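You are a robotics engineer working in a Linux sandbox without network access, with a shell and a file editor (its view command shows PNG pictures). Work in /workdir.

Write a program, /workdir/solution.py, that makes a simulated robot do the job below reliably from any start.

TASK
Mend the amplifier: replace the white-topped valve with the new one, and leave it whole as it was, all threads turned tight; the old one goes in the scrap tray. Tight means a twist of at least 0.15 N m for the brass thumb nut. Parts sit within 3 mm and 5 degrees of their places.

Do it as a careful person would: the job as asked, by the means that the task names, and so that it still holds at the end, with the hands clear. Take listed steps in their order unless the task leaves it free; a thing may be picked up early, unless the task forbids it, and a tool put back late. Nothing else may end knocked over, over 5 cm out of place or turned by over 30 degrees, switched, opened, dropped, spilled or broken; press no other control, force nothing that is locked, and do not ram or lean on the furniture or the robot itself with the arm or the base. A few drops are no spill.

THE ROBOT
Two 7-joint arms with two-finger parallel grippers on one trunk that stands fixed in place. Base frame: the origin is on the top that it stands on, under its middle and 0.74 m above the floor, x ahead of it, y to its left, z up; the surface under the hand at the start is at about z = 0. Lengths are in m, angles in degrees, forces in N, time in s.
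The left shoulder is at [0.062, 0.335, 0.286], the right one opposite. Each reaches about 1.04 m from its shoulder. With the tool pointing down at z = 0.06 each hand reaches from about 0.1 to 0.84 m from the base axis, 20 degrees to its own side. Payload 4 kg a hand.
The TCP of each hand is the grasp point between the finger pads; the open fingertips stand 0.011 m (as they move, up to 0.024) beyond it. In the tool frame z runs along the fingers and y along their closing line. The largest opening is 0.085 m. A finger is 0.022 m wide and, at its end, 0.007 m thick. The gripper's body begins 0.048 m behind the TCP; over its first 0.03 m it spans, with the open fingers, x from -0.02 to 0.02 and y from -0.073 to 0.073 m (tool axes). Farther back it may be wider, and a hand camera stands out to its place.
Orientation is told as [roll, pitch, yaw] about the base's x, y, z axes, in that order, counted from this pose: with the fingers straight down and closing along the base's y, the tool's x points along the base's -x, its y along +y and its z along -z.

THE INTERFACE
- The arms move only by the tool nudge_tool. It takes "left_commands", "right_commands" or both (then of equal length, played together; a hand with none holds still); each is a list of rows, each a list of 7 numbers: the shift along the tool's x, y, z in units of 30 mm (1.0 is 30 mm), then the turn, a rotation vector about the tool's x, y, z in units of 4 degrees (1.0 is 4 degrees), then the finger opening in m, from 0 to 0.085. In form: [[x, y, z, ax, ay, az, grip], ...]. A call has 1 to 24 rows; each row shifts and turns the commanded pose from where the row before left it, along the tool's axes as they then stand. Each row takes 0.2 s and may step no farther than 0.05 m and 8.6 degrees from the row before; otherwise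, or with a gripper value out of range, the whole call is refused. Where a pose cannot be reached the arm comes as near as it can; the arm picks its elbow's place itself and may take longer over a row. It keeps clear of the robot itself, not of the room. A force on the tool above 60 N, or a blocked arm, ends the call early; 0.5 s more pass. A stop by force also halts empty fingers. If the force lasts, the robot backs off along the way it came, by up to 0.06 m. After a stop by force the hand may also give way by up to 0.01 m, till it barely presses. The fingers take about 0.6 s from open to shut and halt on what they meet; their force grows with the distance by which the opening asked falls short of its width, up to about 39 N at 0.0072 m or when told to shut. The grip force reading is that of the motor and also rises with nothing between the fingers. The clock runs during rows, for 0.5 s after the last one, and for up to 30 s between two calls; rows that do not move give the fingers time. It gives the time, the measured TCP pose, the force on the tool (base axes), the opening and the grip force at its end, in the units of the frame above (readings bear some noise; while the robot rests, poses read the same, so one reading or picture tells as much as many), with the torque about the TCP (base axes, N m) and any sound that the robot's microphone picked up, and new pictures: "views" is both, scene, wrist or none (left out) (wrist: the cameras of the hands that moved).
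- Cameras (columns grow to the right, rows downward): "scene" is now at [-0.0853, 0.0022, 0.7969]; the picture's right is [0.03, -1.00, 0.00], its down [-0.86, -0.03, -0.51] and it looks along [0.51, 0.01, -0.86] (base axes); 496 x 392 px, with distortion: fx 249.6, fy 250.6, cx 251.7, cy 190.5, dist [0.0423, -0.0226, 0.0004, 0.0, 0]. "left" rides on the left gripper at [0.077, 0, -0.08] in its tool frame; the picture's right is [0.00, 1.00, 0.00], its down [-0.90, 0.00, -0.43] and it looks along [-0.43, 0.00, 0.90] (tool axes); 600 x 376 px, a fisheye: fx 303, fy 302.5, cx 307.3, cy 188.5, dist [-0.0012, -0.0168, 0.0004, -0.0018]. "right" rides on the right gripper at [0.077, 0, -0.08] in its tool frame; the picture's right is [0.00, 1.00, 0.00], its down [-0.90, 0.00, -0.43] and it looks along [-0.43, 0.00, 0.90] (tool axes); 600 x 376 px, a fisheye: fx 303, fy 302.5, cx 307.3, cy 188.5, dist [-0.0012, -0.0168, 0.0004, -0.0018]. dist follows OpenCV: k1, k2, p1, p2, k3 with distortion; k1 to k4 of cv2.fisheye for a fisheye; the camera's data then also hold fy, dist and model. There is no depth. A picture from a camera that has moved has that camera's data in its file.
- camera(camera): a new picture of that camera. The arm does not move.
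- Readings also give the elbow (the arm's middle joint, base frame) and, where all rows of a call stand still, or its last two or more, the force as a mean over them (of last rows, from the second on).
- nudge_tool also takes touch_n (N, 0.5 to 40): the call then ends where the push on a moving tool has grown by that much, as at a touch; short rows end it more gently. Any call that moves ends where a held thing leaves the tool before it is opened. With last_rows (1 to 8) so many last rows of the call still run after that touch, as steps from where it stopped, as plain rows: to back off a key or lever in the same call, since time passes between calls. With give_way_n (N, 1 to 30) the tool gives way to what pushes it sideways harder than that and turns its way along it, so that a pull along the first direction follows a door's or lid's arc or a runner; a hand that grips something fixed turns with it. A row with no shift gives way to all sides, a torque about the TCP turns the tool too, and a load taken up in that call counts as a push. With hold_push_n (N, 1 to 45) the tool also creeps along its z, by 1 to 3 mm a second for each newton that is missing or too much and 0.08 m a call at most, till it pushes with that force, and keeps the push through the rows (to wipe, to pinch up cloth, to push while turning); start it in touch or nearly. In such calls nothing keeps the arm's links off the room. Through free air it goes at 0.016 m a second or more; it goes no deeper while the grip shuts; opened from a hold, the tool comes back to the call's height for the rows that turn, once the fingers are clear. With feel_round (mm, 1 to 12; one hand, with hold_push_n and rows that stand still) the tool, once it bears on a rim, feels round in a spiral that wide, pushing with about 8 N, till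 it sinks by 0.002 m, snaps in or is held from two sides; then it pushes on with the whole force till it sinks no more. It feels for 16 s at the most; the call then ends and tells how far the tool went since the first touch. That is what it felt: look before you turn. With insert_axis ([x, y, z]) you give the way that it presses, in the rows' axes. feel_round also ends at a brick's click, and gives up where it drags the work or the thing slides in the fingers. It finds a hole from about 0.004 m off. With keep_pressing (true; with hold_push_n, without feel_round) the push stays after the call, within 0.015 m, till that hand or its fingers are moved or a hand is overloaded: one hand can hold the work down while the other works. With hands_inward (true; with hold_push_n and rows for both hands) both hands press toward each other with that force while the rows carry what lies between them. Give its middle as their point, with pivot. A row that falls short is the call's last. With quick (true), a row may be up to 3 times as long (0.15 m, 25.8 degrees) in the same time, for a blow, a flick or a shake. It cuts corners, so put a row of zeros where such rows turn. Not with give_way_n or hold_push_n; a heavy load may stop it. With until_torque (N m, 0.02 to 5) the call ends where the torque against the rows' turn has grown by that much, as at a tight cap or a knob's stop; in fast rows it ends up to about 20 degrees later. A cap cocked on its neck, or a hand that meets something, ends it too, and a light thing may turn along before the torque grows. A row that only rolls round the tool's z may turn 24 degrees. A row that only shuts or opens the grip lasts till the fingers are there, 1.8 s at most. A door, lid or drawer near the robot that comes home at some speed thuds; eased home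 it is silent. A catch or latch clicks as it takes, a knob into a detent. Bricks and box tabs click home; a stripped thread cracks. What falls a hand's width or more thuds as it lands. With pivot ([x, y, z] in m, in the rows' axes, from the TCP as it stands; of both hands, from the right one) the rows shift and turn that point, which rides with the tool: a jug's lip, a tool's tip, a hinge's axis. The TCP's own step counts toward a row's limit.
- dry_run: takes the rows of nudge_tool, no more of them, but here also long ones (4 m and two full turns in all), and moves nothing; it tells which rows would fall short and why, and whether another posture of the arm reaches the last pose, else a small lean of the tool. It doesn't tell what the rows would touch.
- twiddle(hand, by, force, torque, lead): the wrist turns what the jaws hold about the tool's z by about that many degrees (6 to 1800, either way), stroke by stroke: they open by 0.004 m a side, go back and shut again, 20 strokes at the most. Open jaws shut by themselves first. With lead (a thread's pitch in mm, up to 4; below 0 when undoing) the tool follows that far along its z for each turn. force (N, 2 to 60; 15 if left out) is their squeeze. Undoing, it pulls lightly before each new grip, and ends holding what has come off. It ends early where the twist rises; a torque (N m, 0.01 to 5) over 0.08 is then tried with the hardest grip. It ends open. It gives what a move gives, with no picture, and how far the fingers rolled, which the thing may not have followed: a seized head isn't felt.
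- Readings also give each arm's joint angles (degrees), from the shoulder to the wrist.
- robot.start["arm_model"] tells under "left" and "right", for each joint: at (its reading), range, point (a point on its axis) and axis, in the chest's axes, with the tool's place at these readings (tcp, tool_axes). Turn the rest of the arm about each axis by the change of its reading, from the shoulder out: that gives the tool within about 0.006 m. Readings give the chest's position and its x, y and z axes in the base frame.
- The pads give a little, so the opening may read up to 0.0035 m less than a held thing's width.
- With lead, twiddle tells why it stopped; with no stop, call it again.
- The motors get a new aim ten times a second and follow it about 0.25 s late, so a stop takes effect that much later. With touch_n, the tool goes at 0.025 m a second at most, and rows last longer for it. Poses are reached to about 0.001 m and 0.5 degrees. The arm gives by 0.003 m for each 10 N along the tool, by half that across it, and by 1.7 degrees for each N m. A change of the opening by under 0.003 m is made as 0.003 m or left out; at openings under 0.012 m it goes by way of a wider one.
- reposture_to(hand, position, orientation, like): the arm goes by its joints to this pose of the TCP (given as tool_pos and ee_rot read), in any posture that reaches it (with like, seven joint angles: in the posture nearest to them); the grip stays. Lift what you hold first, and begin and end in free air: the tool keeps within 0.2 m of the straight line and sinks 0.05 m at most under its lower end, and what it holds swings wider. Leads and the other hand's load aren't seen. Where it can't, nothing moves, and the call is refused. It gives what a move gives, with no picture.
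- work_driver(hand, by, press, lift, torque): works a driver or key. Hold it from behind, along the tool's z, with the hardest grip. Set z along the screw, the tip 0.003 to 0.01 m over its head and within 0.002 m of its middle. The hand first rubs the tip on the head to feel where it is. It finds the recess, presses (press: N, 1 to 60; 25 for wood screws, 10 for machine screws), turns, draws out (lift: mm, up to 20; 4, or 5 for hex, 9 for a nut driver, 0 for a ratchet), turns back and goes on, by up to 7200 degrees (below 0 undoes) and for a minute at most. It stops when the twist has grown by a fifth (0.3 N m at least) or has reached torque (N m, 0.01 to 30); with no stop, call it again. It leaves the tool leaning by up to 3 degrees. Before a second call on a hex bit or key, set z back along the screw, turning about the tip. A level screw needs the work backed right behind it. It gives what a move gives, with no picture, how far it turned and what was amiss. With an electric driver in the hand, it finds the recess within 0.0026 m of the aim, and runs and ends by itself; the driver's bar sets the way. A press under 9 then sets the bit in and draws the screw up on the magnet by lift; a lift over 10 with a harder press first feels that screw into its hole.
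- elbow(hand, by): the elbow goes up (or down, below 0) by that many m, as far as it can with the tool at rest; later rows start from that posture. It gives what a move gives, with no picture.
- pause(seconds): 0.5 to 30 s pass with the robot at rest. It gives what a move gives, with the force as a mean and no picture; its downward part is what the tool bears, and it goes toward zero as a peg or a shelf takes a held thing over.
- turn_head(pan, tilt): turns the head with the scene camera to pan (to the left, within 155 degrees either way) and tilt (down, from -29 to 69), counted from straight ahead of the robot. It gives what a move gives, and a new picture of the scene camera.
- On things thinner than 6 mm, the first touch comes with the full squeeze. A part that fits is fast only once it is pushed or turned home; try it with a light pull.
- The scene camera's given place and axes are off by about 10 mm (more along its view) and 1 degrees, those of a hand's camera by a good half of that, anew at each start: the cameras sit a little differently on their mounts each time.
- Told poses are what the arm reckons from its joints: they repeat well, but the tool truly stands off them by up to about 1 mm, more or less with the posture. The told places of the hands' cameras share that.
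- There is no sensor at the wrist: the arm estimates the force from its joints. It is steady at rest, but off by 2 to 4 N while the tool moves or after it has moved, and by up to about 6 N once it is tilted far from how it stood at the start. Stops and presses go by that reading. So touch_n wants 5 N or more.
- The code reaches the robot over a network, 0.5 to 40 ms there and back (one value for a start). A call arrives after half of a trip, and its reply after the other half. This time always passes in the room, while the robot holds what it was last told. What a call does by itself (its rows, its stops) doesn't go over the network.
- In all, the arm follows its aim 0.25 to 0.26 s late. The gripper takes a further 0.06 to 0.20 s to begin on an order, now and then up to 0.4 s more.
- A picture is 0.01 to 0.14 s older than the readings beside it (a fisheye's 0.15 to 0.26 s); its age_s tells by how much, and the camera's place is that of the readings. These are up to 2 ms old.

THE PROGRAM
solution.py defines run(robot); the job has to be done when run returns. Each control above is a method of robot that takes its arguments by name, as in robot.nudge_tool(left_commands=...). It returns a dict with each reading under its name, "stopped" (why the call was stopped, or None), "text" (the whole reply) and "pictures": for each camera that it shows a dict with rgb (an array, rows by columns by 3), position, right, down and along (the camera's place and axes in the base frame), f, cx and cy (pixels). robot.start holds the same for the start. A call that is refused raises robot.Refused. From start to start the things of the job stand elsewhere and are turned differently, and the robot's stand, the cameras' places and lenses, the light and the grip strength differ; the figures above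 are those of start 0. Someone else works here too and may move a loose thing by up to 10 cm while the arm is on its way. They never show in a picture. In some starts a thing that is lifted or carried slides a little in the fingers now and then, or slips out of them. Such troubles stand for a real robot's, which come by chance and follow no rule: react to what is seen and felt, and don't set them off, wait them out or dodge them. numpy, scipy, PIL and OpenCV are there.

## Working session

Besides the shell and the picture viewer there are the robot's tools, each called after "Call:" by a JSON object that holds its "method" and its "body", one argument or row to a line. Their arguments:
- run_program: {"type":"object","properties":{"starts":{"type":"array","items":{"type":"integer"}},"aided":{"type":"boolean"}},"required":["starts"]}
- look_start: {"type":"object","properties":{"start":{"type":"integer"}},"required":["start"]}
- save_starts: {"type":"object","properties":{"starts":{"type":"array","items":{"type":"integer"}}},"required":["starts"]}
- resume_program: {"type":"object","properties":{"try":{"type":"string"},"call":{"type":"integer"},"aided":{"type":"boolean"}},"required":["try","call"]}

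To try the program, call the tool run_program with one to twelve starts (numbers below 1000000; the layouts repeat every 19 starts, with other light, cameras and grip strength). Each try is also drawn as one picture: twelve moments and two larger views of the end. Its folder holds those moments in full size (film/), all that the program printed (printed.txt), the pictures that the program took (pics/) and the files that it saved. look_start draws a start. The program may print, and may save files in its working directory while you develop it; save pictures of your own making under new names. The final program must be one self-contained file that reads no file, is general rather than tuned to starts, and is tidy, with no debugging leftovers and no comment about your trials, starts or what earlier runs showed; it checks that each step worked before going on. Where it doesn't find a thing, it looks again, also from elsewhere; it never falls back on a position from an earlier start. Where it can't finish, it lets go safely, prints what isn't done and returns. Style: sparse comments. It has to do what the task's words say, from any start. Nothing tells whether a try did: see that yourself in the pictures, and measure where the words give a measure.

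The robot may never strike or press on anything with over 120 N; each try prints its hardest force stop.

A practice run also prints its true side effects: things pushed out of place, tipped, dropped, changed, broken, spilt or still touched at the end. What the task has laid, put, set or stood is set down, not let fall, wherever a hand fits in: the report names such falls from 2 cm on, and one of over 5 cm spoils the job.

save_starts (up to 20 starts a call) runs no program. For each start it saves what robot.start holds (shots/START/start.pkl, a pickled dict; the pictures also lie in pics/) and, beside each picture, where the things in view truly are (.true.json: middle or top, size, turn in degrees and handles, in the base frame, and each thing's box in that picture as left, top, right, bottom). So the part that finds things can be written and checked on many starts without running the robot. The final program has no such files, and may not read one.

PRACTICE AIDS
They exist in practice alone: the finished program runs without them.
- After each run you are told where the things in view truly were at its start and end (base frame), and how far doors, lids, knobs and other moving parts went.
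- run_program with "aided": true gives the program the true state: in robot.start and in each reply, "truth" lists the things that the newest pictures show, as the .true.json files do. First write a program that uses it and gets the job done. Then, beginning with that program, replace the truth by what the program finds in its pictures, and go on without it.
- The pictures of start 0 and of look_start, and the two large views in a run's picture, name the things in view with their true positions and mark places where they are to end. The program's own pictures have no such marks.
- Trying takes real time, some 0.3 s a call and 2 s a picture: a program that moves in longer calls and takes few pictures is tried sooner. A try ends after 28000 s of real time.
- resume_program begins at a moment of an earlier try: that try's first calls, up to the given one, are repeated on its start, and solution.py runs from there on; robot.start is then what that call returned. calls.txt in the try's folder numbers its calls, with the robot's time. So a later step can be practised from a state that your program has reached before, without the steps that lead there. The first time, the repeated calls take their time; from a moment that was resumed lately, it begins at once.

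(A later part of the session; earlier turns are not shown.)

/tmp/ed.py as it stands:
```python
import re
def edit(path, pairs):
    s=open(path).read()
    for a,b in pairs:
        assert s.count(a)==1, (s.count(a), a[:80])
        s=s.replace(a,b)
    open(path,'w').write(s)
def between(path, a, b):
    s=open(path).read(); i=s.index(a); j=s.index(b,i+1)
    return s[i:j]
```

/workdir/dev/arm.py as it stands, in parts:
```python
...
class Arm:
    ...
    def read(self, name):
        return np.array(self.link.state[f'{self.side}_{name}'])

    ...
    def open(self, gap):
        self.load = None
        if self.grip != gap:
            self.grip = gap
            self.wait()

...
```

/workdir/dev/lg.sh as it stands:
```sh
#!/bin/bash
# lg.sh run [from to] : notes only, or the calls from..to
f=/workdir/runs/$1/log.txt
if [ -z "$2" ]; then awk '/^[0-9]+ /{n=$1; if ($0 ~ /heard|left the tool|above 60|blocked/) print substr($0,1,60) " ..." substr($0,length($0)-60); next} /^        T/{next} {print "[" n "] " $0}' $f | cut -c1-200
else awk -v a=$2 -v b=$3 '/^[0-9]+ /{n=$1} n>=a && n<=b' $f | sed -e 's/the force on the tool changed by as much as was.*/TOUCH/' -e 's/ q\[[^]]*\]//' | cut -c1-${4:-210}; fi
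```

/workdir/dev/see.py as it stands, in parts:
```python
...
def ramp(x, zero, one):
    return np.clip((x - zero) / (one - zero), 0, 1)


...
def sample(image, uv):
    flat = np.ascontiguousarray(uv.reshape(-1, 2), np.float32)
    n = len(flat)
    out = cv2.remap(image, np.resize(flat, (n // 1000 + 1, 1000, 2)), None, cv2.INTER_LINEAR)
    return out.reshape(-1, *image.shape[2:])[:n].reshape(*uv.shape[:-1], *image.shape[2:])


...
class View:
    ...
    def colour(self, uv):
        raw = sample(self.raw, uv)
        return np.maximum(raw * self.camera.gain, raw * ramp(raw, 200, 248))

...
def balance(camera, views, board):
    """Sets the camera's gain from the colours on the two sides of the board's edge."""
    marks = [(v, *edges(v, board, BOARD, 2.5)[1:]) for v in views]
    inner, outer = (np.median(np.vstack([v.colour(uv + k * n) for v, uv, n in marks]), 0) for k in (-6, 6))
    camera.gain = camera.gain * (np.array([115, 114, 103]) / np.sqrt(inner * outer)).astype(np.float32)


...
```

View /workdir/v/a.png

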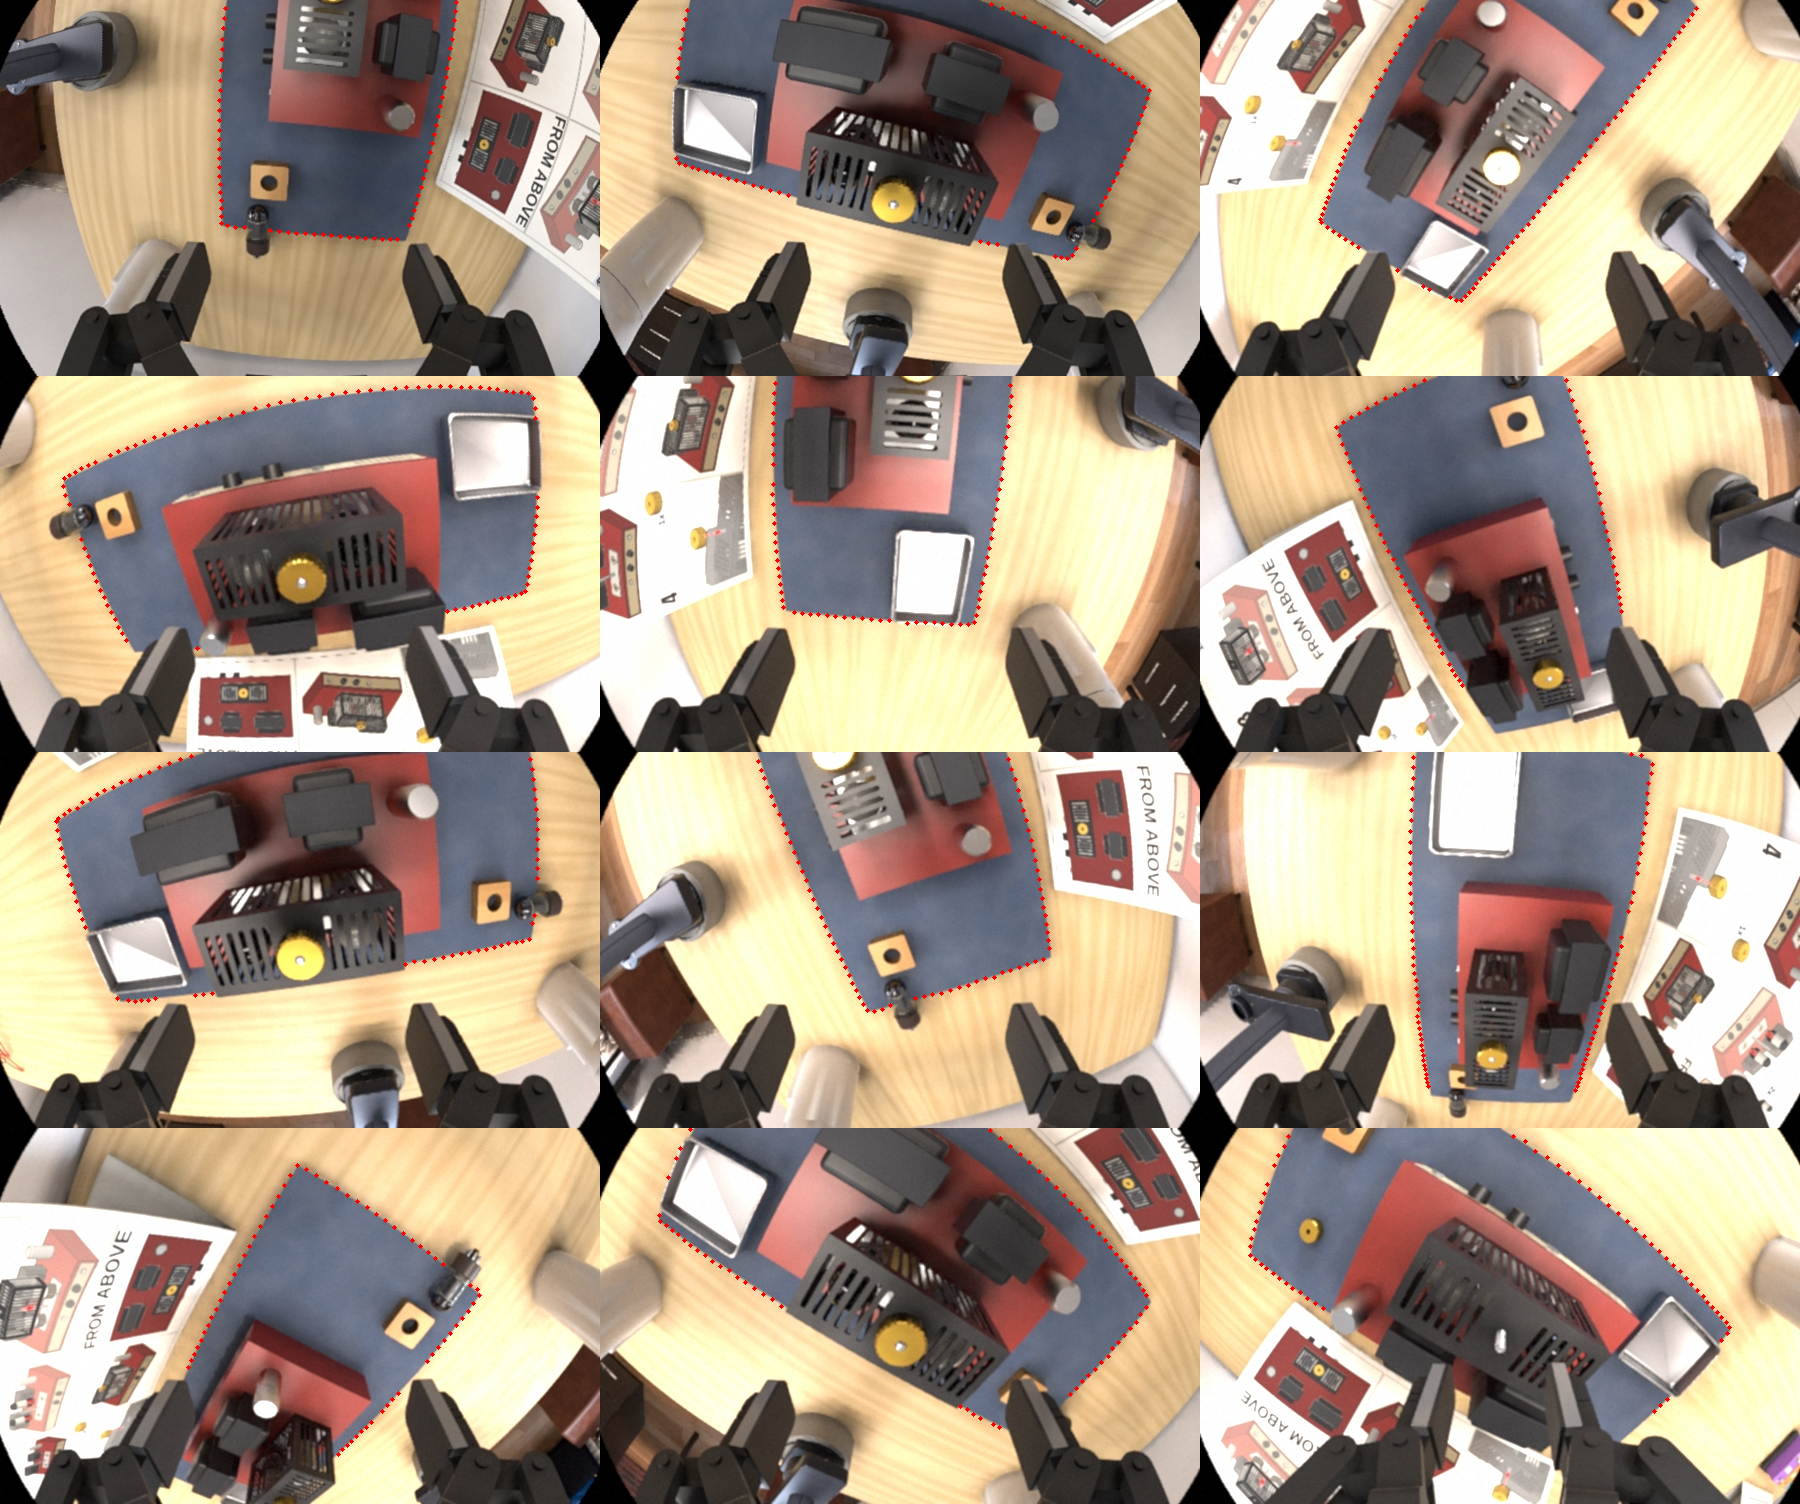

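```bash
cd /workdir; cat > /tmp/e8.py <<'EOF'
exec(open('/tmp/ed.py').read())
edit('/workdir/dev/see.py',[
("        return np.maximum(raw * self.camera.gain, raw * ramp(raw, 200, 248))","        return raw * np.maximum(self.camera.gain, ramp(raw[..., 1:2], 200, 248))"),
("np.vstack([v.colour(uv + k * n) for v, uv, n in marks])","np.vstack([sample(v.raw, uv + k * n) for v, uv, n in marks])"),
("camera.gain = camera.gain * (np.array([115, 114, 103]) / np.sqrt(inner * outer)).astype(np.float32)","camera.gain = (np.array([115, 114, 103]) / np.sqrt(inner * outer)).astype(np.float32)"),
])
EOF
python /tmp/e8.py; dev/lg.sh 052_start114 | grep -B3 -A3 'TROUBLE' | head -20; echo; n=$(dev/lg.sh 052_start119 | grep 'refused' | sed 's/\].*//;s/\[//'); dev/lg.sh 052_start119 $((n-12)) $((n+4)) 220 | grep -v 'picture\|^ *T' ;  grep -A0 "^$n \|^$((n-1)) " runs/052_start119/log.txt | cut -c1-260;  n=$(dev/lg.sh 052_start119 | grep 'pins do' | sed 's/\].*//;s/\[//'); dev/lg.sh 052_start119 | grep 'held\|off ' ; dev/lg.sh 052_start119 $((n-8)) $((n+1)) 300 | grep -v 'picture'
```

```text
[182] found tray [0.2834 0.1936 0.0165] -0.09225019997121094 0.0 [0.2844 0.1956 0.0165 0.1555]
[182] lying place 1 [0.2834 0.1921 0.029 ]
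[189] close [-0.0078 -0.0019  0.    ] -0.02548548889809886 0.5348837209302325
[189] TROUBLE the tray is not where it was
[197] best [ 0.2832  0.1937  0.0165 -0.1441] [0.64 0.64 0.64 0.63 0.6  0.46 0.46 0.42 0.23]
[197] found tray [0.2832 0.1937 0.0165] -0.1440540027520411 0.0 [ 0.2834  0.1936  0.0165 -0.0923]
[197] lying place 1 [0.2831 0.1922 0.029 ]
[204] close [-0.008  -0.0018  0.    ] 0.12105540618638336 0.6444444444444445
[204] TROUBLE the tray is not where it was
[212] best [ 0.2836  0.1938  0.0165 -0.3327] [0.65 0.64 0.63 0.63 0.63 0.62 0.47 0.4  0.31]
[212] found tray [0.2836 0.1938 0.0165] -0.3327297643195376 0.0 [ 0.2832  0.1937  0.0165 -0.1441]
[212] lying place 1 [0.2835 0.1923 0.029 ]

valve spots [0.93]
best [   0.1858   -0.2276    0.0157 -103.0077] [0.41]
top level new valve 126.42193603515625
valve [ 0.1858 -0.2276  0.0157] -103.00765891047597
best pose new valve 1.5 ('right', array([ 0.19  , -0.2016,  0.0331]), array([-0.0165, -0.4736, -0.8806]), np.float64(73.61342028072742), 0.032)
226 427.9 fit_new_valve.take_valve.take_lying_valve.move R1  [190.4,-183.3,67.5] [7.2,-27.7,-106.5] F[0.5,-2.4,-1.6] g43.9 
227 428.6 take_valve.take_lying_valve.move.arrive R1  [191.6,-181.5,68.9] [6.6,-27.7,-106.2] F[-0.2,-2.9,-1.2] g43.9 
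228 429.3 take_valve.take_lying_valve.move.arrive R1  [190.6,-182.9,68.8] [6.5,-27.2,-106.1] F[0.6,-2.4,-1.7] g43.9 
229 431.9 fit_new_valve.take_valve.take_lying_valve.feel R10 {'touch_n': 7} [190.1,-201.7,32.6] [6.5,-27.3,-106.1] F[0.4,-1.7,-1.6] g43.9 
230 433.3 take_lying_valve.take.shut.wait R1  [190.0,-201.7,32.6] [6.5,-27.3,-106.1] F[0.3,-1.8,-1.3] g32.0 
231 434.6 take_valve.take_lying_valve.back_off.move R4  [190.3,-183.5,68.6] [6.5,-27.2,-106.1] F[-0.3,-0.9,-1.2] g32.0 
232 436.5 present.cross.rise.move R7  [190.5,-183.9,239.4] [6.7,-27.3,-106.5] F[0.6,-1.5,-2.1] g32.0 
233 437.4 present.cross.rise.move R2  [190.4,-184.2,280.2] [6.7,-27.2,-106.6] F[1.8,-1.0,-1.9] g32.0 
235 438.2 present.cross.rise.move R1  [190.1,-184.2,299.9] [6.8,-27.2,-106.6] F[0.7,-1.2,-0.9] g32.0 
236 440.0 fit_new_valve.present.cross.swing R {'like': '[50,-3,0,108,0,75,5]'} [239.8,-113.4,315.1] [-0.1,0.0,-125.1] F[-0.1,-0.9,-2.3] g32.0 
238 442.6 recover.feel R10 {'touch_n': 12} [239.8,-113.9,345.4] [0.0,-0.1,-125.1] F[0.1,-1.4,-2.0] g32.0 
239 447.5 fit_new_valve.present.cross.travel R22  [330.2,-17.9,246.4] [-178.4,-80.1,-91.7] F[0.1,1.1,-3.2] g32.0 
240 451.2 fit_new_valve.present.cross.swing L {'like': '[50,-3,0,108,0,75,-72]'} [239.9,113.7,314.6] [0.2,0.1,-157.7] F[1.2,-0.1,0.2] g55.9 
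235 438.2 present.cross.rise.move R1  [190.1,-184.2,299.9] [6.8,-27.2,-106.6] F[0.7,-1.2,-0.9] g32.0 q[41,6,-27,109,12,92,5] 
--
236 440.0 fit_new_valve.present.cross.swing R {'like': '[50,-3,0,108,0,75,5]'} [239.8,-113.4,315.1] [-0.1,0.0,-125.1] F[-0.1,-0.9,-2.3] g32.0 q[48,-3,-2,108,-0,75,5] 
[188] held [0.0007 0.     0.0663] [ 0.0008 -0.0058 -1.    ] 89.80430507490216 0.8749927155223247 [324, 87] [0.3306 0.0065 0.2668]
[262] held [ 0.0016 -0.001   0.0662] [-0.0327  0.0218 -0.9992] -74.92848793400555 -117.93734928643022 [301, 62] [0.3305 0.0067 0.2657]
[262] off -46.959350890726114
[286] held [-0.0017  0.0003  0.0653] [ 0.0133 -0.0161 -0.9998] 83.30874562576714 -3.9332657768895842 [255, 47] [0.3317 0.0057 0.2671]
[286] off -2.757970328355327
[318] held [-0.0068 -0.      0.0723] [ 0.1048 -0.0028 -0.9945] 86.91089918892833 11.112055822448951 [320, 79] [0.3311 0.0016 0.2616]
[318] off -14.142165561797242
293 533.0 sight_amplifier.look_round.cross.travel L24  [321.6,-9.5,244.4] [0.0,0.2,-142.9] F[1.1,0.7,-0.3] g28.1 
        T valve [320,-11,212] 50.0 2
        T valve [321,-11,212] 50.0 2
best [ 0.3491 -0.0093  0.0325  0.2194] [0.48 0.48 0.48 0.48 0.48 0.48]
amp [ 0.3206 -0.0094  0.    ] 0.21860173184652468 [0.35 0.64]
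296 538.8 fit_new_valve.insert.cross.travel L17  [321.1,-44.2,234.5] [-0.9,0.6,87.4] F[0.4,-1.2,1.2] g28.1 
        T valve [322,-43,202] -80.0 2
297 539.5 insert.cross.travel.arrive L1  [319.9,-44.3,235.7] [-0.9,0.7,87.5] F[0.3,-1.2,0.6] g28.1 
        T valve [321,-43,204] -80.0 2
298 543.8 fit_new_valve.insert.feel L19 {'touch_n': 7} [320.0,-43.9,145.4] [-0.9,0.6,87.5] F[2.7,-2.2,1.6] g28.1 
        T valve [321,-43,113] -80.0 2
299 547.4 fit_new_valve.insert.feel L20 {'touch_n': 6} [319.7,-44.4,130.3] [-0.7,0.8,87.5] F[0.5,-1.7,0.9] g28.1 stopped in row 15 (left hand): TOUCH
        T valve [320,-44,98] -80.0 1
300 548.7 fit_new_valve.insert.feel L10 {'touch_n': 6} [319.5,-44.3,130.3] [-1.0,1.0,87.4] F[1.2,-1.2,1.1] g28.1 stopped in row 4 (left hand): TOUCH
        T valve [320,-44,98] -80.0 2
301 565.8 fit_new_valve.insert.wait L2 {'hold_push_n': 8, 'feel_round': 4} [318.8,-47.4,130.2] [-1.8,-0.1,87.6] F[7.3,7.5,7.6] g28.1 the left tool went since the first touch: [-0.0013, -0.003, 0.0001]
        T black valve cage [426,191,49] -90.0 0
        T valve [320,-46,98] -79.0 4
        T brass thumb nut [396,-201,16] -9.0 0
TROUBLE the pins do not go into the socket
302 568.5 recover.feel L11 {'touch_n': 12} [312.9,-52.1,156.7] [-1.1,0.8,87.0] F[1.5,-0.5,-1.1] g28.1 
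        T valve [313,-50,125] -80.0 6
```

```bash
cd /workdir; dev/lg.sh 052_start113 360 440 170 | grep 'T black\|found\|TROUBLE\|best\|feel\|close' | head -30
```

```text
best [ 0.3257  0.1906  0.049  -0.0381] [0.7  0.69 0.47 0.39 0.33 0.27 0.18 0.11 0.08]
found cage [0.3257 0.1906 0.049 ] -0.03805260592069111 0.0 [0.3271 0.1902 0.049  0.0492]
        T black valve cage [323,191,49] -90.0 0
        T black valve cage [262,178,49] -91.0 0
369 652.8 take_cage.pick_up.reach_for.feel L9 {'touch_n': 7} [327.2,189.7,105.3] [0.0,0.0,90.5] F[-0.4,0.8,0.4] g68.0 stopped in row 8 (left hand): TOUCH
370 653.8 take_cage.pick_up.reach_for.feel L3 {'touch_n': 7} [327.5,189.5,104.8] [-0.1,0.0,90.5] F[0.4,1.2,-0.1] g68.0 stopped in row 2 (left hand): TOUCH
TROUBLE the fingers met something beside the cage
best [ 0.249  -0.0101  0.0325  0.0993] [0.35 0.35 0.35 0.35 0.35 0.35]
best [ 0.2598  0.1776  0.049  -1.2446] [0.7  0.68 0.35 0.2  0.16 0.1  0.02 0.   0.  ]
best [ 0.2478  0.1794  0.049  -1.0358] [0.48 0.48 0.38 0.38 0.36 0.24 0.22 0.21 0.19]
found cage [0.2478 0.1794 0.049 ] -1.0357517319459904 0.0 [0.3271 0.1902 0.049  0.0492]
394 693.7 take_cage.pick_up.reach_for.feel L8 {'touch_n': 7} [248.4,179.0,105.2] [-0.3,0.2,88.9] F[0.7,0.6,2.5] g68.3 stopped in row 7 (left hand): TOUCH
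395 694.7 take_cage.pick_up.reach_for.feel L3 {'touch_n': 7} [248.0,179.8,105.4] [-0.4,0.1,88.9] F[0.3,1.0,4.3] g68.3 stopped in row 2 (left hand): TOUCH
TROUBLE the fingers met something beside the cage
best [ 0.249  -0.0101  0.0325  0.1145] [0.34 0.34 0.34 0.34 0.34 0.34]
best [ 0.249   0.1809  0.049  -1.0578] [0.4  0.33 0.32 0.28 0.25 0.22 0.21 0.16 0.13]
best [ 0.2586  0.1631  0.049  -1.558 ] [0.5  0.49 0.47 0.43 0.41 0.18 0.13 0.1  0.1 ]
best [ 0.2502  0.1631  0.049  -1.0157] [0.39 0.35 0.32 0.28 0.25 0.25 0.23 0.22 0.17]
best [ 0.261   0.1775  0.049  -0.8753] [0.56 0.56 0.41 0.27 0.19 0.19 0.15 0.11 0.08]
found cage [0.261  0.1775 0.049 ] -0.8753236279536073 0.0 [ 0.2478  0.1794  0.049  -1.0358]
431 755.5 take_cage.pick_up.reach_for.feel L8 {'touch_n': 7} [261.0,177.5,89.9] [0.0,0.0,89.2] F[0.0,0.1,0.8] g68.0 
close [0.0004 0.0007 0.    ] -0.05782813807798137 0.2755905511811024
        T black valve cage [261,178,49] -91.0 0
        T black valve cage [261,179,69] -91.0 0
        T black valve cage [261,179,154] -91.0 0
        T black valve cage [261,179,208] -91.0 0
        T black valve cage [222,-8,211] -90.0 0
        T black valve cage [221,-9,210] -90.0 0
        T black valve cage [221,-10,212] -90.0 1
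```

```bash
cd /workdir; ls dev dev/snaps runs | head -200; wc -l dev/see.py dev/arm.py dev/job.py dev/wrap.py; cat dev/build.sh
```

```text
dev:
arm.py
arm_nominal.py
base.py
build.sh
cases.txt
data.py
e1.py
e10.py
e11.py
e12.py
e13.py
e14.py
e15.py
e16.py
e17.py
e18.py
e2.py
e3.py
e4.py
e5.py
e6.py
e7.py
e8.py
e9.py
hist
job.py
job_nominal.py
kin.py
lg.sh
ls_truth.py
mk.sh
mont.py
off.py
rp.py
see.py
snap.py
snaps
stats.py
t1.py
t10.py
t11.py
t12.py
t2.py
t20.py
t21.py
t22.py
t23.py
t24.py
t25.py
t26.py
t27.py
t28.py
t29.py
t3.py
t30.py
t4.py
t5.py
t6.py
t7.py
t8.py
t9.py
view.py
wrap.py
x1.py

dev/snaps:
026_start103_107.pkl
026_start105_105.pkl
052_start113_133.pkl
052_start116_121.pkl
052_start119_134.pkl
052_start120_127.pkl

runs:
002_start0
003_start0
004_start0
005_start0
006_start0
007_start0
008_start0
009_start0
010_start0
012_start1
012_start13
012_start3
012_start4
012_start8
012_start9
013_start3
014_start0
014_start3
015_start3
016_start0
016_start3
017_start0
017_start3
018_start0
018_start1
018_start3
018_start8
019_start0
019_start1
019_start2
019_start3
020_start10
020_start11
020_start4
020_start5
020_start6
020_start7
020_start8
020_start9
021_start0
022_start11
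022_start12
022_start6
022_start7
022_start8
022_start9
023_start6
024_start13
024_start14
024_start15
024_start16
024_start17
024_start18
024_start6
024_start7
024_start9
025_start16
026_start100
026_start101
026_start102
026_start103
026_start104
026_start105
026_start106
026_start107
026_start108
026_start109
026_start14
026_start15
027_start108
028_start108
029_start108
030_start105
031_start105
032_start105
033_start105
034_start105
035_start105
036_start105
037_start105
038_start105
039_start105
040_start105
041_start105
042_start105
043_start105
044_start105
045_start105
046_start105
047_start105
048_start105
049_start105
050_start105
051_start105
052_start110
052_start111
052_start112
052_start113
052_start114
052_start115
052_start116
052_start117
052_start118
052_start119
052_start120
052_start121
  603 dev/see.py
  299 dev/arm.py
  790 dev/job.py
   77 dev/wrap.py
 1769 total
#!/bin/bash
# builds the logged program and keeps a copy under the next run's number
cd /workdir; dev/mk.sh dev/see.py dev/arm.py dev/job.py "$@" dev/wrap.py
n=$(ls runs | sed 's/_.*//' | sort -n | tail -1); n=$(printf %03d $((10#$n+1)))
cp solution.py dev/hist/$n.py; python -m pyflakes solution.py 2>/dev/null; python -c "compile(open('solution.py').read(),'s','exec')" && echo built $n
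```

```bash
cd /workdir; cat dev/see.py | head -520
```

```text
import copy
import functools
import itertools
from collections import namedtuple

import cv2
import numpy as np
from scipy.spatial.transform import Rotation as Rot

X, Y, UP = np.eye(3)


# ---------------------------------------------------------------- geometry

def unit(v):
    return v / np.linalg.norm(v, axis=-1, keepdims=True)


def rot(axis, deg):
    return Rot.from_rotvec(np.asarray(axis, float) * np.radians(deg)).as_matrix()


def wrap(deg, period=360.0):
    return (deg + period / 2) % period - period / 2


def apart(a, b):
    return np.linalg.norm((a - b)[:2])


def heading(v):
    return np.degrees(np.arctan2(v[1], v[0]))


def axes(z, x):
    """The rotation with the given z axis whose x axis is nearest to x."""
    z = unit(np.asarray(z, float))
    y = unit(np.cross(z, x))
    return np.column_stack([np.cross(y, z), y, z])


def box(xs, ys, zs):
    return np.array([[x, y, z] for x in xs for y in ys for z in zs])


def lathe(*rings):
    a = np.linspace(0, 2 * np.pi, 36, endpoint=False)
    return np.vstack([np.column_stack([r * np.cos(a), r * np.sin(a), np.full_like(a, h)]) for h, r in rings])


def lattice(corners, step):
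    low, high = corners.min(0), corners.max(0)
    return box(*(np.linspace(a, b, int(np.ceil((b - a) / step)) + 1) for a, b in zip(low, high)))


def finger_boxes(gap):
    half = gap / 2
    tip = 0.011 + 0.013 * np.sqrt(min(1.0, max(0.085 - gap, 0.0) / 0.053))
    spans = ((0.011, 0.008, tip, tip - 0.012), (0.011, 0.015, tip - 0.012, tip - 0.04), (0.02, 0.014, tip - 0.04, -0.06),
             (0.014, 0.031, tip - 0.04, tip - 0.06), (0.014, min(0.042, 0.073 - half), tip - 0.06, -0.06))
    return [box((-w, w), (s * half, s * (half + t)), (a, b)) for s in (-1, 1) for w, t, a, b in spans]


PALM = box((-0.02, 0.02), (-0.06, 0.06), (-0.048, -0.078))


# ---------------------------------------------------------------- colours

def ramp(x, zero, one):
    return np.clip((x - zero) / (one - zero), 0, 1)


def light(c):
    return c.mean(-1)


def ratio(c, a, b):
    return np.log((c[..., a] + 8) / (c[..., b] + 8))


def is_board(c):
    return ramp(ratio(c, 2, 0), 0.0, 0.12) * ramp(light(c), 190, 160)


def is_wood(c):
    return ramp(ratio(c, 1, 2), 0.14, 0.22) * ramp(light(c), 45, 65)


def is_red(c):
    return ramp(ratio(c, 0, 1), 0.22, 0.35) * ramp(ratio(c, 1, 2), 0.3, 0.2)


def is_brass(c):
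    glare = ramp(c[..., :2].min(-1), 240, 250)
    return np.maximum(ramp(ratio(c, 1, 2), 0.38, 0.52) * ramp(c[..., 0], 25, 45), glare)


def is_brass_or_white(c):
    return np.maximum(is_brass(c), ramp(light(c), 200, 220))


def is_part(c):
    return (1 - is_board(c)) * (1 - is_wood(c)) * (1 - is_red(c))


def is_ground(c):
    return 1 - is_part(c)


def is_dark(c):
    return is_part(c) * ramp(light(c), 110, 80)


def is_lit(c):
    return ramp(light(c), 60, 80)


def is_anything(c):
    return np.ones(c.shape[:-1])


# ---------------------------------------------------------------- pictures

def sample(image, uv):
    flat = np.ascontiguousarray(uv.reshape(-1, 2), np.float32)
    n = len(flat)
    out = cv2.remap(image, np.resize(flat, (n // 1000 + 1, 1000, 2)), None, cv2.INTER_LINEAR)
    return out.reshape(-1, *image.shape[2:])[:n].reshape(*uv.shape[:-1], *image.shape[2:])


class Camera:
    """What is learnt of a camera: its offset from the told pose, and its colour balance."""

    def __init__(self, gain=np.ones(3, np.float32), spread=0.006):
        self.mount, self.gain, self.spread = np.zeros(6), gain, spread


class View:
    def __init__(self, picture, camera):
        self.camera, self.raw = camera, picture['rgb'].astype(np.float32)
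        self.told_R = np.column_stack([picture[k] for k in ('right', 'down', 'along')])
        self.told_t = np.array(picture['position'])
        self.f = np.array([picture['f'], picture.get('fy', picture['f'])])
        self.c = np.array([picture['cx'], picture['cy']])
        self.dist, self.fisheye = np.array(picture['dist']), picture.get('model') == 'fisheye'
        rows, columns = np.indices(self.raw.shape[:2])
        lens = np.hypot(columns - self.c[0], rows - self.c[1]) < self.f[0] * (1.05 if self.fisheye else 2.0)
        self.open = cv2.erode(lens.astype(np.uint8), np.ones((5, 5)), borderValue=0)

    @property
    def t(self):
        return self.told_t + self.told_R @ self.camera.mount[:3]

    @property
    def R(self):
        return self.told_R @ Rot.from_rotvec(self.camera.mount[3:]).as_matrix()

    def project(self, points):
        q = (points - self.t) @ self.R
        r = np.maximum(np.hypot(q[..., 0], q[..., 1]), 1e-9)
        angle, k = np.arctan2(r, q[..., 2]), self.dist
        if self.fisheye:
            a = np.minimum(angle, 1.4) ** 2
            bent = angle * (1 + a * (k[0] + a * (k[1] + a * (k[2] + a * k[3]))))
        else:
            slope = np.tan(np.minimum(angle, 1.2))
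            a = np.minimum(slope, 1.3) ** 2
            bent = slope * (1 + a * (k[0] + a * (k[1] + a * k[4])))
        return q[..., :2] * (bent / r)[..., None] * self.f + self.c

    def colour(self, uv):
        raw = sample(self.raw, uv)
        return raw * np.maximum(self.camera.gain, ramp(raw[..., 1:2], 200, 248))

    def shows(self, uv):
        return sample(self.open, uv) > 0

    def hide(self, points):
        ahead = points[unit(points - self.t) @ self.R[:, 2] > 0.15]
        if len(ahead):
            hull = cv2.convexHull(np.round(self.project(ahead)).astype(np.int32))
            cv2.fillConvexPoly(self.open, hull, 0)
            cv2.polylines(self.open, [hull], True, 0, 5)

    def seen_from(self, p, R, camera):
        """The same picture told in the frame (p, R), with another camera's unknowns."""
        view = copy.copy(self)
        view.told_t, view.told_R, view.camera = (self.t - p) @ R, R.T @ self.R, camera
        return view

    def without(self, things):
        view = copy.copy(self)
        view.open = self.open.copy()
        for thing in things:
            for part in thing.bulk:
                view.hide(thing.at(lattice(part, 0.025)))
        return view

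    def hide_hand(self, p, R, gap):
        for part in finger_boxes(gap) + [PALM]:
            self.hide(p + lattice(part, 0.015) @ R.T)

    def plan(self, centre, radius, cell):
        """The picture laid out on the level plane round centre, x down the rows and y along them."""
        s = np.arange(-radius, radius + cell / 2, cell)
        grid = centre + np.stack(np.meshgrid(s, s, [0.0], indexing='ij'), -1)[:, :, 0]
        uv = self.project(grid)
        return grid, self.colour(uv), self.shows(uv)


def locate(view, likeness, centre, radius, core, size, cell=0.002, step=10):
    """The best place and yaw for an oblong that is like this over its core and unlike it beyond its size."""
    reach = np.hypot(*size) / 2 + 0.012
    grid, colours, shown = view.plan(centre, radius + reach, cell)
    shown = shown.astype(np.float32)
    like = likeness(colours) * shown
    near = np.linalg.norm(grid - centre, axis=-1) <= radius
    s = np.arange(-int(reach / cell), int(reach / cell) + 1) * cell
    best = -1.0, centre, 0.0
    for yaw in np.arange(-90, 90, step):
        uv = np.abs(np.stack(np.meshgrid(s, s, indexing='ij'), -1) @ rot(UP, yaw)[:2, :2])
        inner = np.all(uv <= np.array(core) / 2, -1)
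        ring = np.all(uv <= np.array(size) / 2 + 0.012, -1) & np.any(uv > np.array(size) / 2, -1)
        inside, outside = (cv2.filter2D(like, -1, k / k.sum()) / np.maximum(cv2.filter2D(shown, -1, k / k.sum()), least)
                           for k, least in ((inner, 0.75), (ring, 0.3)))
        score = near * (inside - outside)
        at = np.unravel_index(np.argmax(score), score.shape)
        if score[at] > best[0]:
            best = score[at], grid[at], yaw
    return best


# ---------------------------------------------------------------- outline fitting

def plain_tone(c):
    return c @ np.array([[1 / 3, 1, 0.5], [1 / 3, 0, -1], [1 / 3, -1, 0.5]], np.float32)


def shadeless_tone(c):
    return np.stack([light(c), 80 * ratio(c, 0, 2)], -1)


def brass_tone(c):
    return np.stack([light(c), 60 * ratio(c, 1, 2)], -1)


class Solid:
    """A convex shape, with the tests for the colours just inside and just outside its outline."""

    def __init__(self, vertices, inner, outer, spacing, contrast=15, tone=plain_tone):
        self.vertices, self.spacing = vertices, spacing
        self.inner, self.outer, self.contrast, self.tone = inner, outer, contrast, tone

    def outline(self, eye):
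        q = self.vertices - eye
        flat = q @ axes(q.mean(0), [0.6, 0.7, 0.01])
        flat = flat[:, :2] / np.maximum(flat[:, 2:], 1e-3)
        ring = self.vertices[cv2.convexHull(1000 * flat.astype(np.float32), returnPoints=False)[:, 0]]
        steps = np.roll(ring, -1, 0) - ring
        ends = np.cumsum(np.linalg.norm(steps, axis=1))
        s = np.arange(self.spacing / 2, ends[-1], self.spacing)
        i = np.searchsorted(ends, s)
        along = unit(steps[i])
        return ring[i] + steps[i] - along * (ends[i] - s)[:, None], along


class Thing:
    """A pose, with solids to see it by, boxes to keep clear of, and the ways in which a fit may move it."""

    def __init__(self, solids, p, R, free=(0, 1, 5), bulk=()):
        self.solids, self.p, self.R, self.free, self.bulk = solids, np.array(p, float), R, list(free), bulk

    def at(self, local):
        return self.p + np.asarray(local) @ self.R.T

    def carried(self, p, R):
        return Thing(self.solids, p + R @ self.p, R @ self.R, self.free, self.bulk)

    def relative(self, p, R):
        return self.carried(-p @ R, R.T)

    def above(self, z):
        """What of an upright thing is higher than z."""
        cut = [-np.inf, -np.inf, z - self.p[2]]
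        return Thing([], self.p, self.R, bulk=[np.maximum(part, cut) for part in self.bulk if part[:, 2].max() > cut[2]])

    def distance(self, points):
        local = (points - self.p) @ self.R
        out = np.array([np.maximum(b.min(0) - local, local - b.max(0)) for b in self.bulk])
        return (np.linalg.norm(np.maximum(out, 0), axis=-1) + np.minimum(out.max(-1), 0)).min(0)

    @property
    def middle(self):
        return self.at(self.bulk[0].mean(0))

    @property
    def yaw(self):
        return heading(self.R[:, 0])


class Post(Thing):
    """An upright part of the robot, from whose axis a hand has to keep that far."""

    def __init__(self, foot, keep_off):
        super().__init__([], np.r_[foot[:2], 0], np.eye(3), bulk=[box((-0.042, 0.042), (-0.042, 0.042), (0, 0.34))])
        self.keep_off = keep_off

    def distance(self, points):
        return np.linalg.norm((points - self.p)[:, :2], axis=1) - self.keep_off


SCALE = np.array([0.001] * 3 + [0.01] * 3)
CLOSE = 0.06


def edges(view, thing, solid, reach):
    """Outline points of the solid, with the picture's edges within reach of them and the normals there."""
    local, along = solid.outline((view.t - thing.p) @ thing.R)
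    uv = view.project(thing.at(local))
    tangent = unit(view.project(thing.at(local + 1e-4 * along)) - uv)
    normal = tangent[:, ::-1] * [1, -1]
    s = np.arange(-reach - 3, reach + 3.1, 0.5)
    strip = uv[:, None] + normal[:, None] * s[:, None]
    c = sum(view.colour(strip + k * tangent[:, None]) for k in (-1, 0, 1)) / 3
    tone = solid.tone(c)
    step = np.linalg.norm(tone[:, 3:-7] + tone[:, 4:-6] - tone[:, 6:-4] - tone[:, 7:-3], axis=-1) / 2
    a, b, d = step[:, :-2], step[:, 1:-1], step[:, 2:]
    fitting = (solid.inner(c[:, 1:-11]) > 0.5) & (solid.outer(c[:, 11:-1]) > 0.5) & view.shows(strip[:, 6:-6])
    strength = b * fitting * (b >= a) * (b >= d)
    best = np.arange(len(uv)), np.argmax(strength, 1)
    shift = s[6 + best[1]] + 0.25 * (d - a)[best] / np.maximum((2 * b - a - d)[best], 1e-3)
    ok = strength[best] > solid.contrast
    return local[ok], (uv + normal * shift[:, None])[ok], normal[ok]


def fit(views, things, reaches=(8, 4, 2.5, 2.5), camera=None):
    """Moves the things, and the camera if given, onto the edges; returns how many edge points bear out each solid."""
    def misses(step):
        rest = step
        for t, (p, R) in zip(things, poses):
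            d = np.zeros(6)
            d[t.free], rest = rest[:len(t.free)] * SCALE[t.free], rest[len(t.free):]
            t.p, t.R = p + d[:3], Rot.from_rotvec(d[3:]).as_matrix() @ R
        if camera:
            camera.mount = mount + rest * SCALE
        gaps = [np.sum((v.project(t.at(local)) - found) * normal, 1) for v, t, _, local, found, normal in marks]
        return np.concatenate(gaps + ([camera.mount / camera.spread] if camera else []))

    count = sum(len(t.free) for t in things) + 6 * bool(camera)
    for reach in reaches:
        marks = [(v, t, s, *edges(v, t, s, reach)) for v in views for t in things for s in t.solids]
        poses, mount = [(t.p, t.R) for t in things], camera and camera.mount
        n = sum(len(mark[3]) for mark in marks)
        miss, step = misses(np.zeros(count)), np.zeros(count)
        slopes = np.column_stack([(misses(0.01 * e) - miss) / 0.01 for e in np.eye(count)])
        weight = np.full(len(miss), 0.2)
        for width in np.geomspace(reach, reach / 5, 8):
            weight[:n] = 1 / (1 + ((miss + slopes @ step)[:n] / width) ** 2)
            weighed = slopes.T * weight
            step = -np.linalg.solve(weighed @ slopes + 0.05 * np.eye(count), weighed @ miss)
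        near = iter(np.abs(misses(step)) < 1)
    support = {s: 0 for t in things for s in t.solids}
    for _, _, solid, local, _, _ in marks:
        support[solid] += sum(int(next(near)) for _ in local)
    return support


def borne_out(views, thing):
    """The share of the thing's outline, as far as it is in view, that lies on edges of the pictures."""
    found = shown = 0
    for view in views:
        outline = np.vstack([solid.outline((view.t - thing.p) @ thing.R)[0] for solid in thing.solids])
        shown += max(view.shows(view.project(thing.at(outline))).sum(), len(outline) / 3)
        found += sum(len(edges(view, thing, solid, 1.5)[0]) for solid in thing.solids)
    return found / shown


def best_borne_out(views, options, near, least):
    """The likeliest of the options, or None; less is asked of one far from where the cameras looked."""
    best = max(options, key=lambda thing: borne_out(views, thing), default=None)
    note('best', best and np.r_[best.middle, best.yaw], np.array(sorted(round(borne_out(views, o), 2) for o in options)[::-1][:27:3]))
    return best if best and borne_out(views, best) > least * (1 if apart(best.middle, near) < CLOSE else 0.6) else None


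def fits_round(views, guesses, spread):
    """Fits begun at each guess and on all sides of it."""
    shifts = box((0, -spread, spread), (0, -spread, spread), (0,))
    options = [guess.carried(shift, np.eye(3)) for guess in guesses if guess for shift in shifts]
    for thing in options:
        fit(views, [thing], (8, 5, 3, 2.5))
    return options


# ---------------------------------------------------------------- the things of the job

BOARD_TOP, CHASSIS_TOP, CAGE_TOP, STUD_TOP, TRAY_FLOOR, TRAY_RIM = 0.009, 0.065, 0.145, 0.159, 0.013, 0.033
NUT_WIDTH, NUT_HEIGHT, NUT_PITCH, NUT_TURNS = 0.0252, 0.013, 0.0008, 6.0
CAGE_WIDTH, CAGE_HEIGHT = 0.05, 0.08
BASE_WIDTH, GLASS_WIDTH, VALVE_LENGTH, VALVE_SEAT, SOCKET_SPACING = 0.032, 0.0287, 0.083, 0.055, 0.068
VALVE_MIDDLE = 0.04

BOARD = Solid(box((-0.13, 0.13), (-0.28, 0.28), (0, BOARD_TOP)), is_board, is_wood, 0.012)
CHASSIS = Solid(box((-0.0415, 0.1096), (-0.116, 0.116), (0.02, CHASSIS_TOP)), is_red, is_board, 0.006)
PANEL = Solid(box((-0.0415, -0.02), (-0.105, 0.105), (0.056,)), is_red, is_wood, 0.008)
NUT = Solid(lathe((NUT_HEIGHT, 0.0124)), is_brass, is_anything, 0.002, 30)
NUT_FACE = Solid(NUT.vertices, is_brass_or_white, is_anything, 0.002, 8, brass_tone)
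NUT_BODY = Solid(lathe((0, 0.0124), (NUT_HEIGHT, 0.0124)), is_brass_or_white, lambda c: 1 - is_brass(c), 0.002, 8, brass_tone)
CAGE = Solid(box((-0.025, 0.025), (-0.059, 0.059), (0, CAGE_HEIGHT)), is_part, is_ground, 0.003, 10)
TRAY = Solid(box((-0.0435, 0.0435), (-0.061, 0.061), (TRAY_RIM,)), is_anything, is_ground, 0.004, 25)
DOME = [(0.0687 + 0.0143 * np.sin(a), 0.0143 * np.cos(a)) for a in np.linspace(0, 1.5, 6)]
BASE = Solid(lathe((0.014, 0.016), (0.034, 0.016)), is_dark, is_ground, 0.0015, 7, shadeless_tone)
PINS = Solid(lathe((0.003, 0.0098), (0.014, 0.0098)), is_part, is_ground, 0.002, 7, shadeless_tone)
GLASS = Solid(lathe((0.034, 0.0143), *DOME), lambda c: 1 - is_board(c), is_ground, 0.002, 7, shadeless_tone)
RAISED_BASE = Solid(BASE.vertices, lambda c: 1 - is_lit(c), is_lit, 0.001, 20)
SPIGOT = Solid(lathe((0, 0.003), (0.002, 0.004), (0.014, 0.004)), lambda c: 1 - is_lit(c), is_lit, 0.001, 20)
KEY_STRIPE, SOCKET_MARK = np.linspace((0.018, 0.016), (0.031, 0.016), 8), np.linspace((0.014, 0.0172), (0.014, 0.0205), 8)


def new_board(p, yaw):
    return Thing([BOARD], np.r_[p[:2], 0], rot(UP, yaw), bulk=[BOARD.vertices])


def new_amplifier(p, yaw):
    """Its origin is under the stud and its x axis points away from the knobs."""
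    return Thing([CHASSIS, PANEL], np.r_[p[:2], 0], rot(UP, yaw),
                 bulk=[box((-0.053, 0.11), (-0.115, 0.115), (0, CHASSIS_TOP)),
                       box((-0.003, 0.003), (-0.003, 0.003), (0, STUD_TOP)),
                       box((-0.016, 0.016), (-0.05, 0.05), (0, VALVE_SEAT + 0.034)),
                       box((-0.0143, 0.0143), (-0.048, 0.048), (0, VALVE_SEAT + VALVE_LENGTH)),
                       box((0.047, 0.097), (0.024, 0.096), (0, 0.124)),
                       box((0.047, 0.097), (-0.059, -0.003), (0, 0.11)),
                       box((0.06, 0.082), (-0.101, -0.079), (0, 0.114))])


def new_nut(p, solid=NUT):
    return Thing([solid], p, np.eye(3), (0, 1), [NUT_BODY.vertices])


def nut_on_rim(p, yaw):
    R = axes(rot(UP, yaw) @ X, UP)
    return Thing([NUT_BODY], p + NUT_WIDTH / 2 * UP - NUT_HEIGHT / 2 * R[:, 2], R, bulk=[NUT_BODY.vertices])


def new_cage(p, yaw):
    return Thing([CAGE], p, rot(UP, yaw), bulk=[CAGE.vertices])


def new_tray(p, yaw):
    return Thing([TRAY], np.r_[p[:2], 0], rot(UP, yaw), bulk=[box((-0.0425, 0.0425), (-0.06, 0.06), (0, TRAY_RIM))])


def new_valve(p, R):
    """Its origin is the spigot's tip, its z axis points to the dome and its x axis to the key, once that is known."""
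    return Thing([PINS, BASE, GLASS], p, R, range(6), [box((-0.016, 0.016), (-0.016, 0.016), (0, VALVE_LENGTH))])


def balance(camera, views, board):
    """Sets the camera's gain from the colours on the two sides of the board's edge."""
    marks = [(v, *edges(v, board, BOARD, 2.5)[1:]) for v in views]
    inner, outer = (np.median(np.vstack([sample(v.raw, uv + k * n) for v, uv, n in marks]), 0) for k in (-6, 6))
    camera.gain = (np.array([115, 114, 103]) / np.sqrt(inner * outer)).astype(np.float32)


def floor_under(points, *things):
    """The height of the upright things' tops, or of the bench, at each point's place."""
    tops = [np.zeros(len(points))]
    for thing in things:
        local = (points - thing.p) @ thing.R
        for low, high in ((part.min(0), part.max(0)) for part in thing.bulk):
            tops.append((thing.p[2] + high[2]) * np.all(((local > low - 0.001) & (local < high + 0.001))[:, :2], axis=1))
    return np.max(tops, 0)


def spot_board(view):
    def is_bluish(c):
        return ramp(ratio(c, 2, 0), -0.2, -0.05) * ramp(light(c), 150, 120)

    score, p, yaw = locate(view, is_bluish, np.array([0.35, 0, BOARD_TOP]), 0.45, (0.26, 0.56), (0.26, 0.56), 0.006, 4)
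    return new_board(p, yaw) if score > 0.3 else None


def spot_amplifier(view, near, yaw):
    centre = np.r_[near[:2], CHASSIS_TOP]
    score, p, found = locate(view, is_red, centre, 0.16, (0.15, 0.23), (0.154, 0.234), 0.003, 3)
    yaw += wrap(found - yaw, 180)
    return new_amplifier(p - rot(UP, yaw) @ X * 0.034, yaw) if score > 0.15 else None


def spot_nut(views, near, supports):
    """Fits it flat and on its rim, at each height where something is there to bear it."""
    best = 0.0, None, views
    for floor in {0.0} | {thing.p[2] + part[:, 2].max() for thing in supports for part in thing.bulk}:
        clear = [view.without([thing.above(floor + NUT_HEIGHT) for thing in supports]) for view in views]
        for view in clear:
            score, p, _ = locate(view, is_brass, np.r_[near[:2], floor + NUT_HEIGHT], 0.2, (0.014, 0.014), (0.034, 0.034), step=180)
            p = np.r_[p[:2], floor]
            if score > 0.5 and floor in floor_under(p + box((-0.005, 0.005), (-0.005, 0.005), (0,)), *supports):
                for nut in fits_round(clear, [new_nut(p, NUT_FACE)] + [nut_on_rim(p, yaw) for yaw in (0, 60, 120)], 0.004):
                    best = max(best, (borne_out(clear, nut), nut, clear), key=lambda option: option[0])
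    return best[1] and best_borne_out(best[2], [best[1]], near, 0.5)


def spot_cage(view, near, board):
    score, p, yaw = locate(view, is_part, np.r_[near[:2], 0.05], 0.2, (0.045, 0.11), (0.095, 0.16), 0.003, 6)
    return new_cage(np.r_[p[:2], floor_under(p[None], board)], yaw) if score > 0.45 else None


def spot_tray(view, near):
    score, p, yaw = locate(view, is_part, np.r_[near[:2], 0.027], 0.25, (0.08, 0.115), (0.09, 0.125), 0.003, 5)
    return new_tray(p, yaw) if score > 0.45 else None


def settle(valve, board):
    """Lays the valve down as it would rest on the board, the bench or the step between them."""
    h = np.r_[0.003, np.linspace(0.014, 0.074, 31)]
    radius = np.where(h < 0.01, 0.0098, np.where(h < 0.0341, 0.016, 0.0143))
    lowest = radius + floor_under(valve.at(h[:, None] * UP), board)
    height, slope = min(((lowest - s * (h - VALVE_MIDDLE)).max(), s) for s in np.linspace(-0.3, 0.3, 61))
    middle = np.r_[valve.at(VALVE_MIDDLE * UP)[:2], height]
    valve.R = axes(unit(valve.R[:, 2] * [1, 1, 0]) + slope * UP, UP)
```

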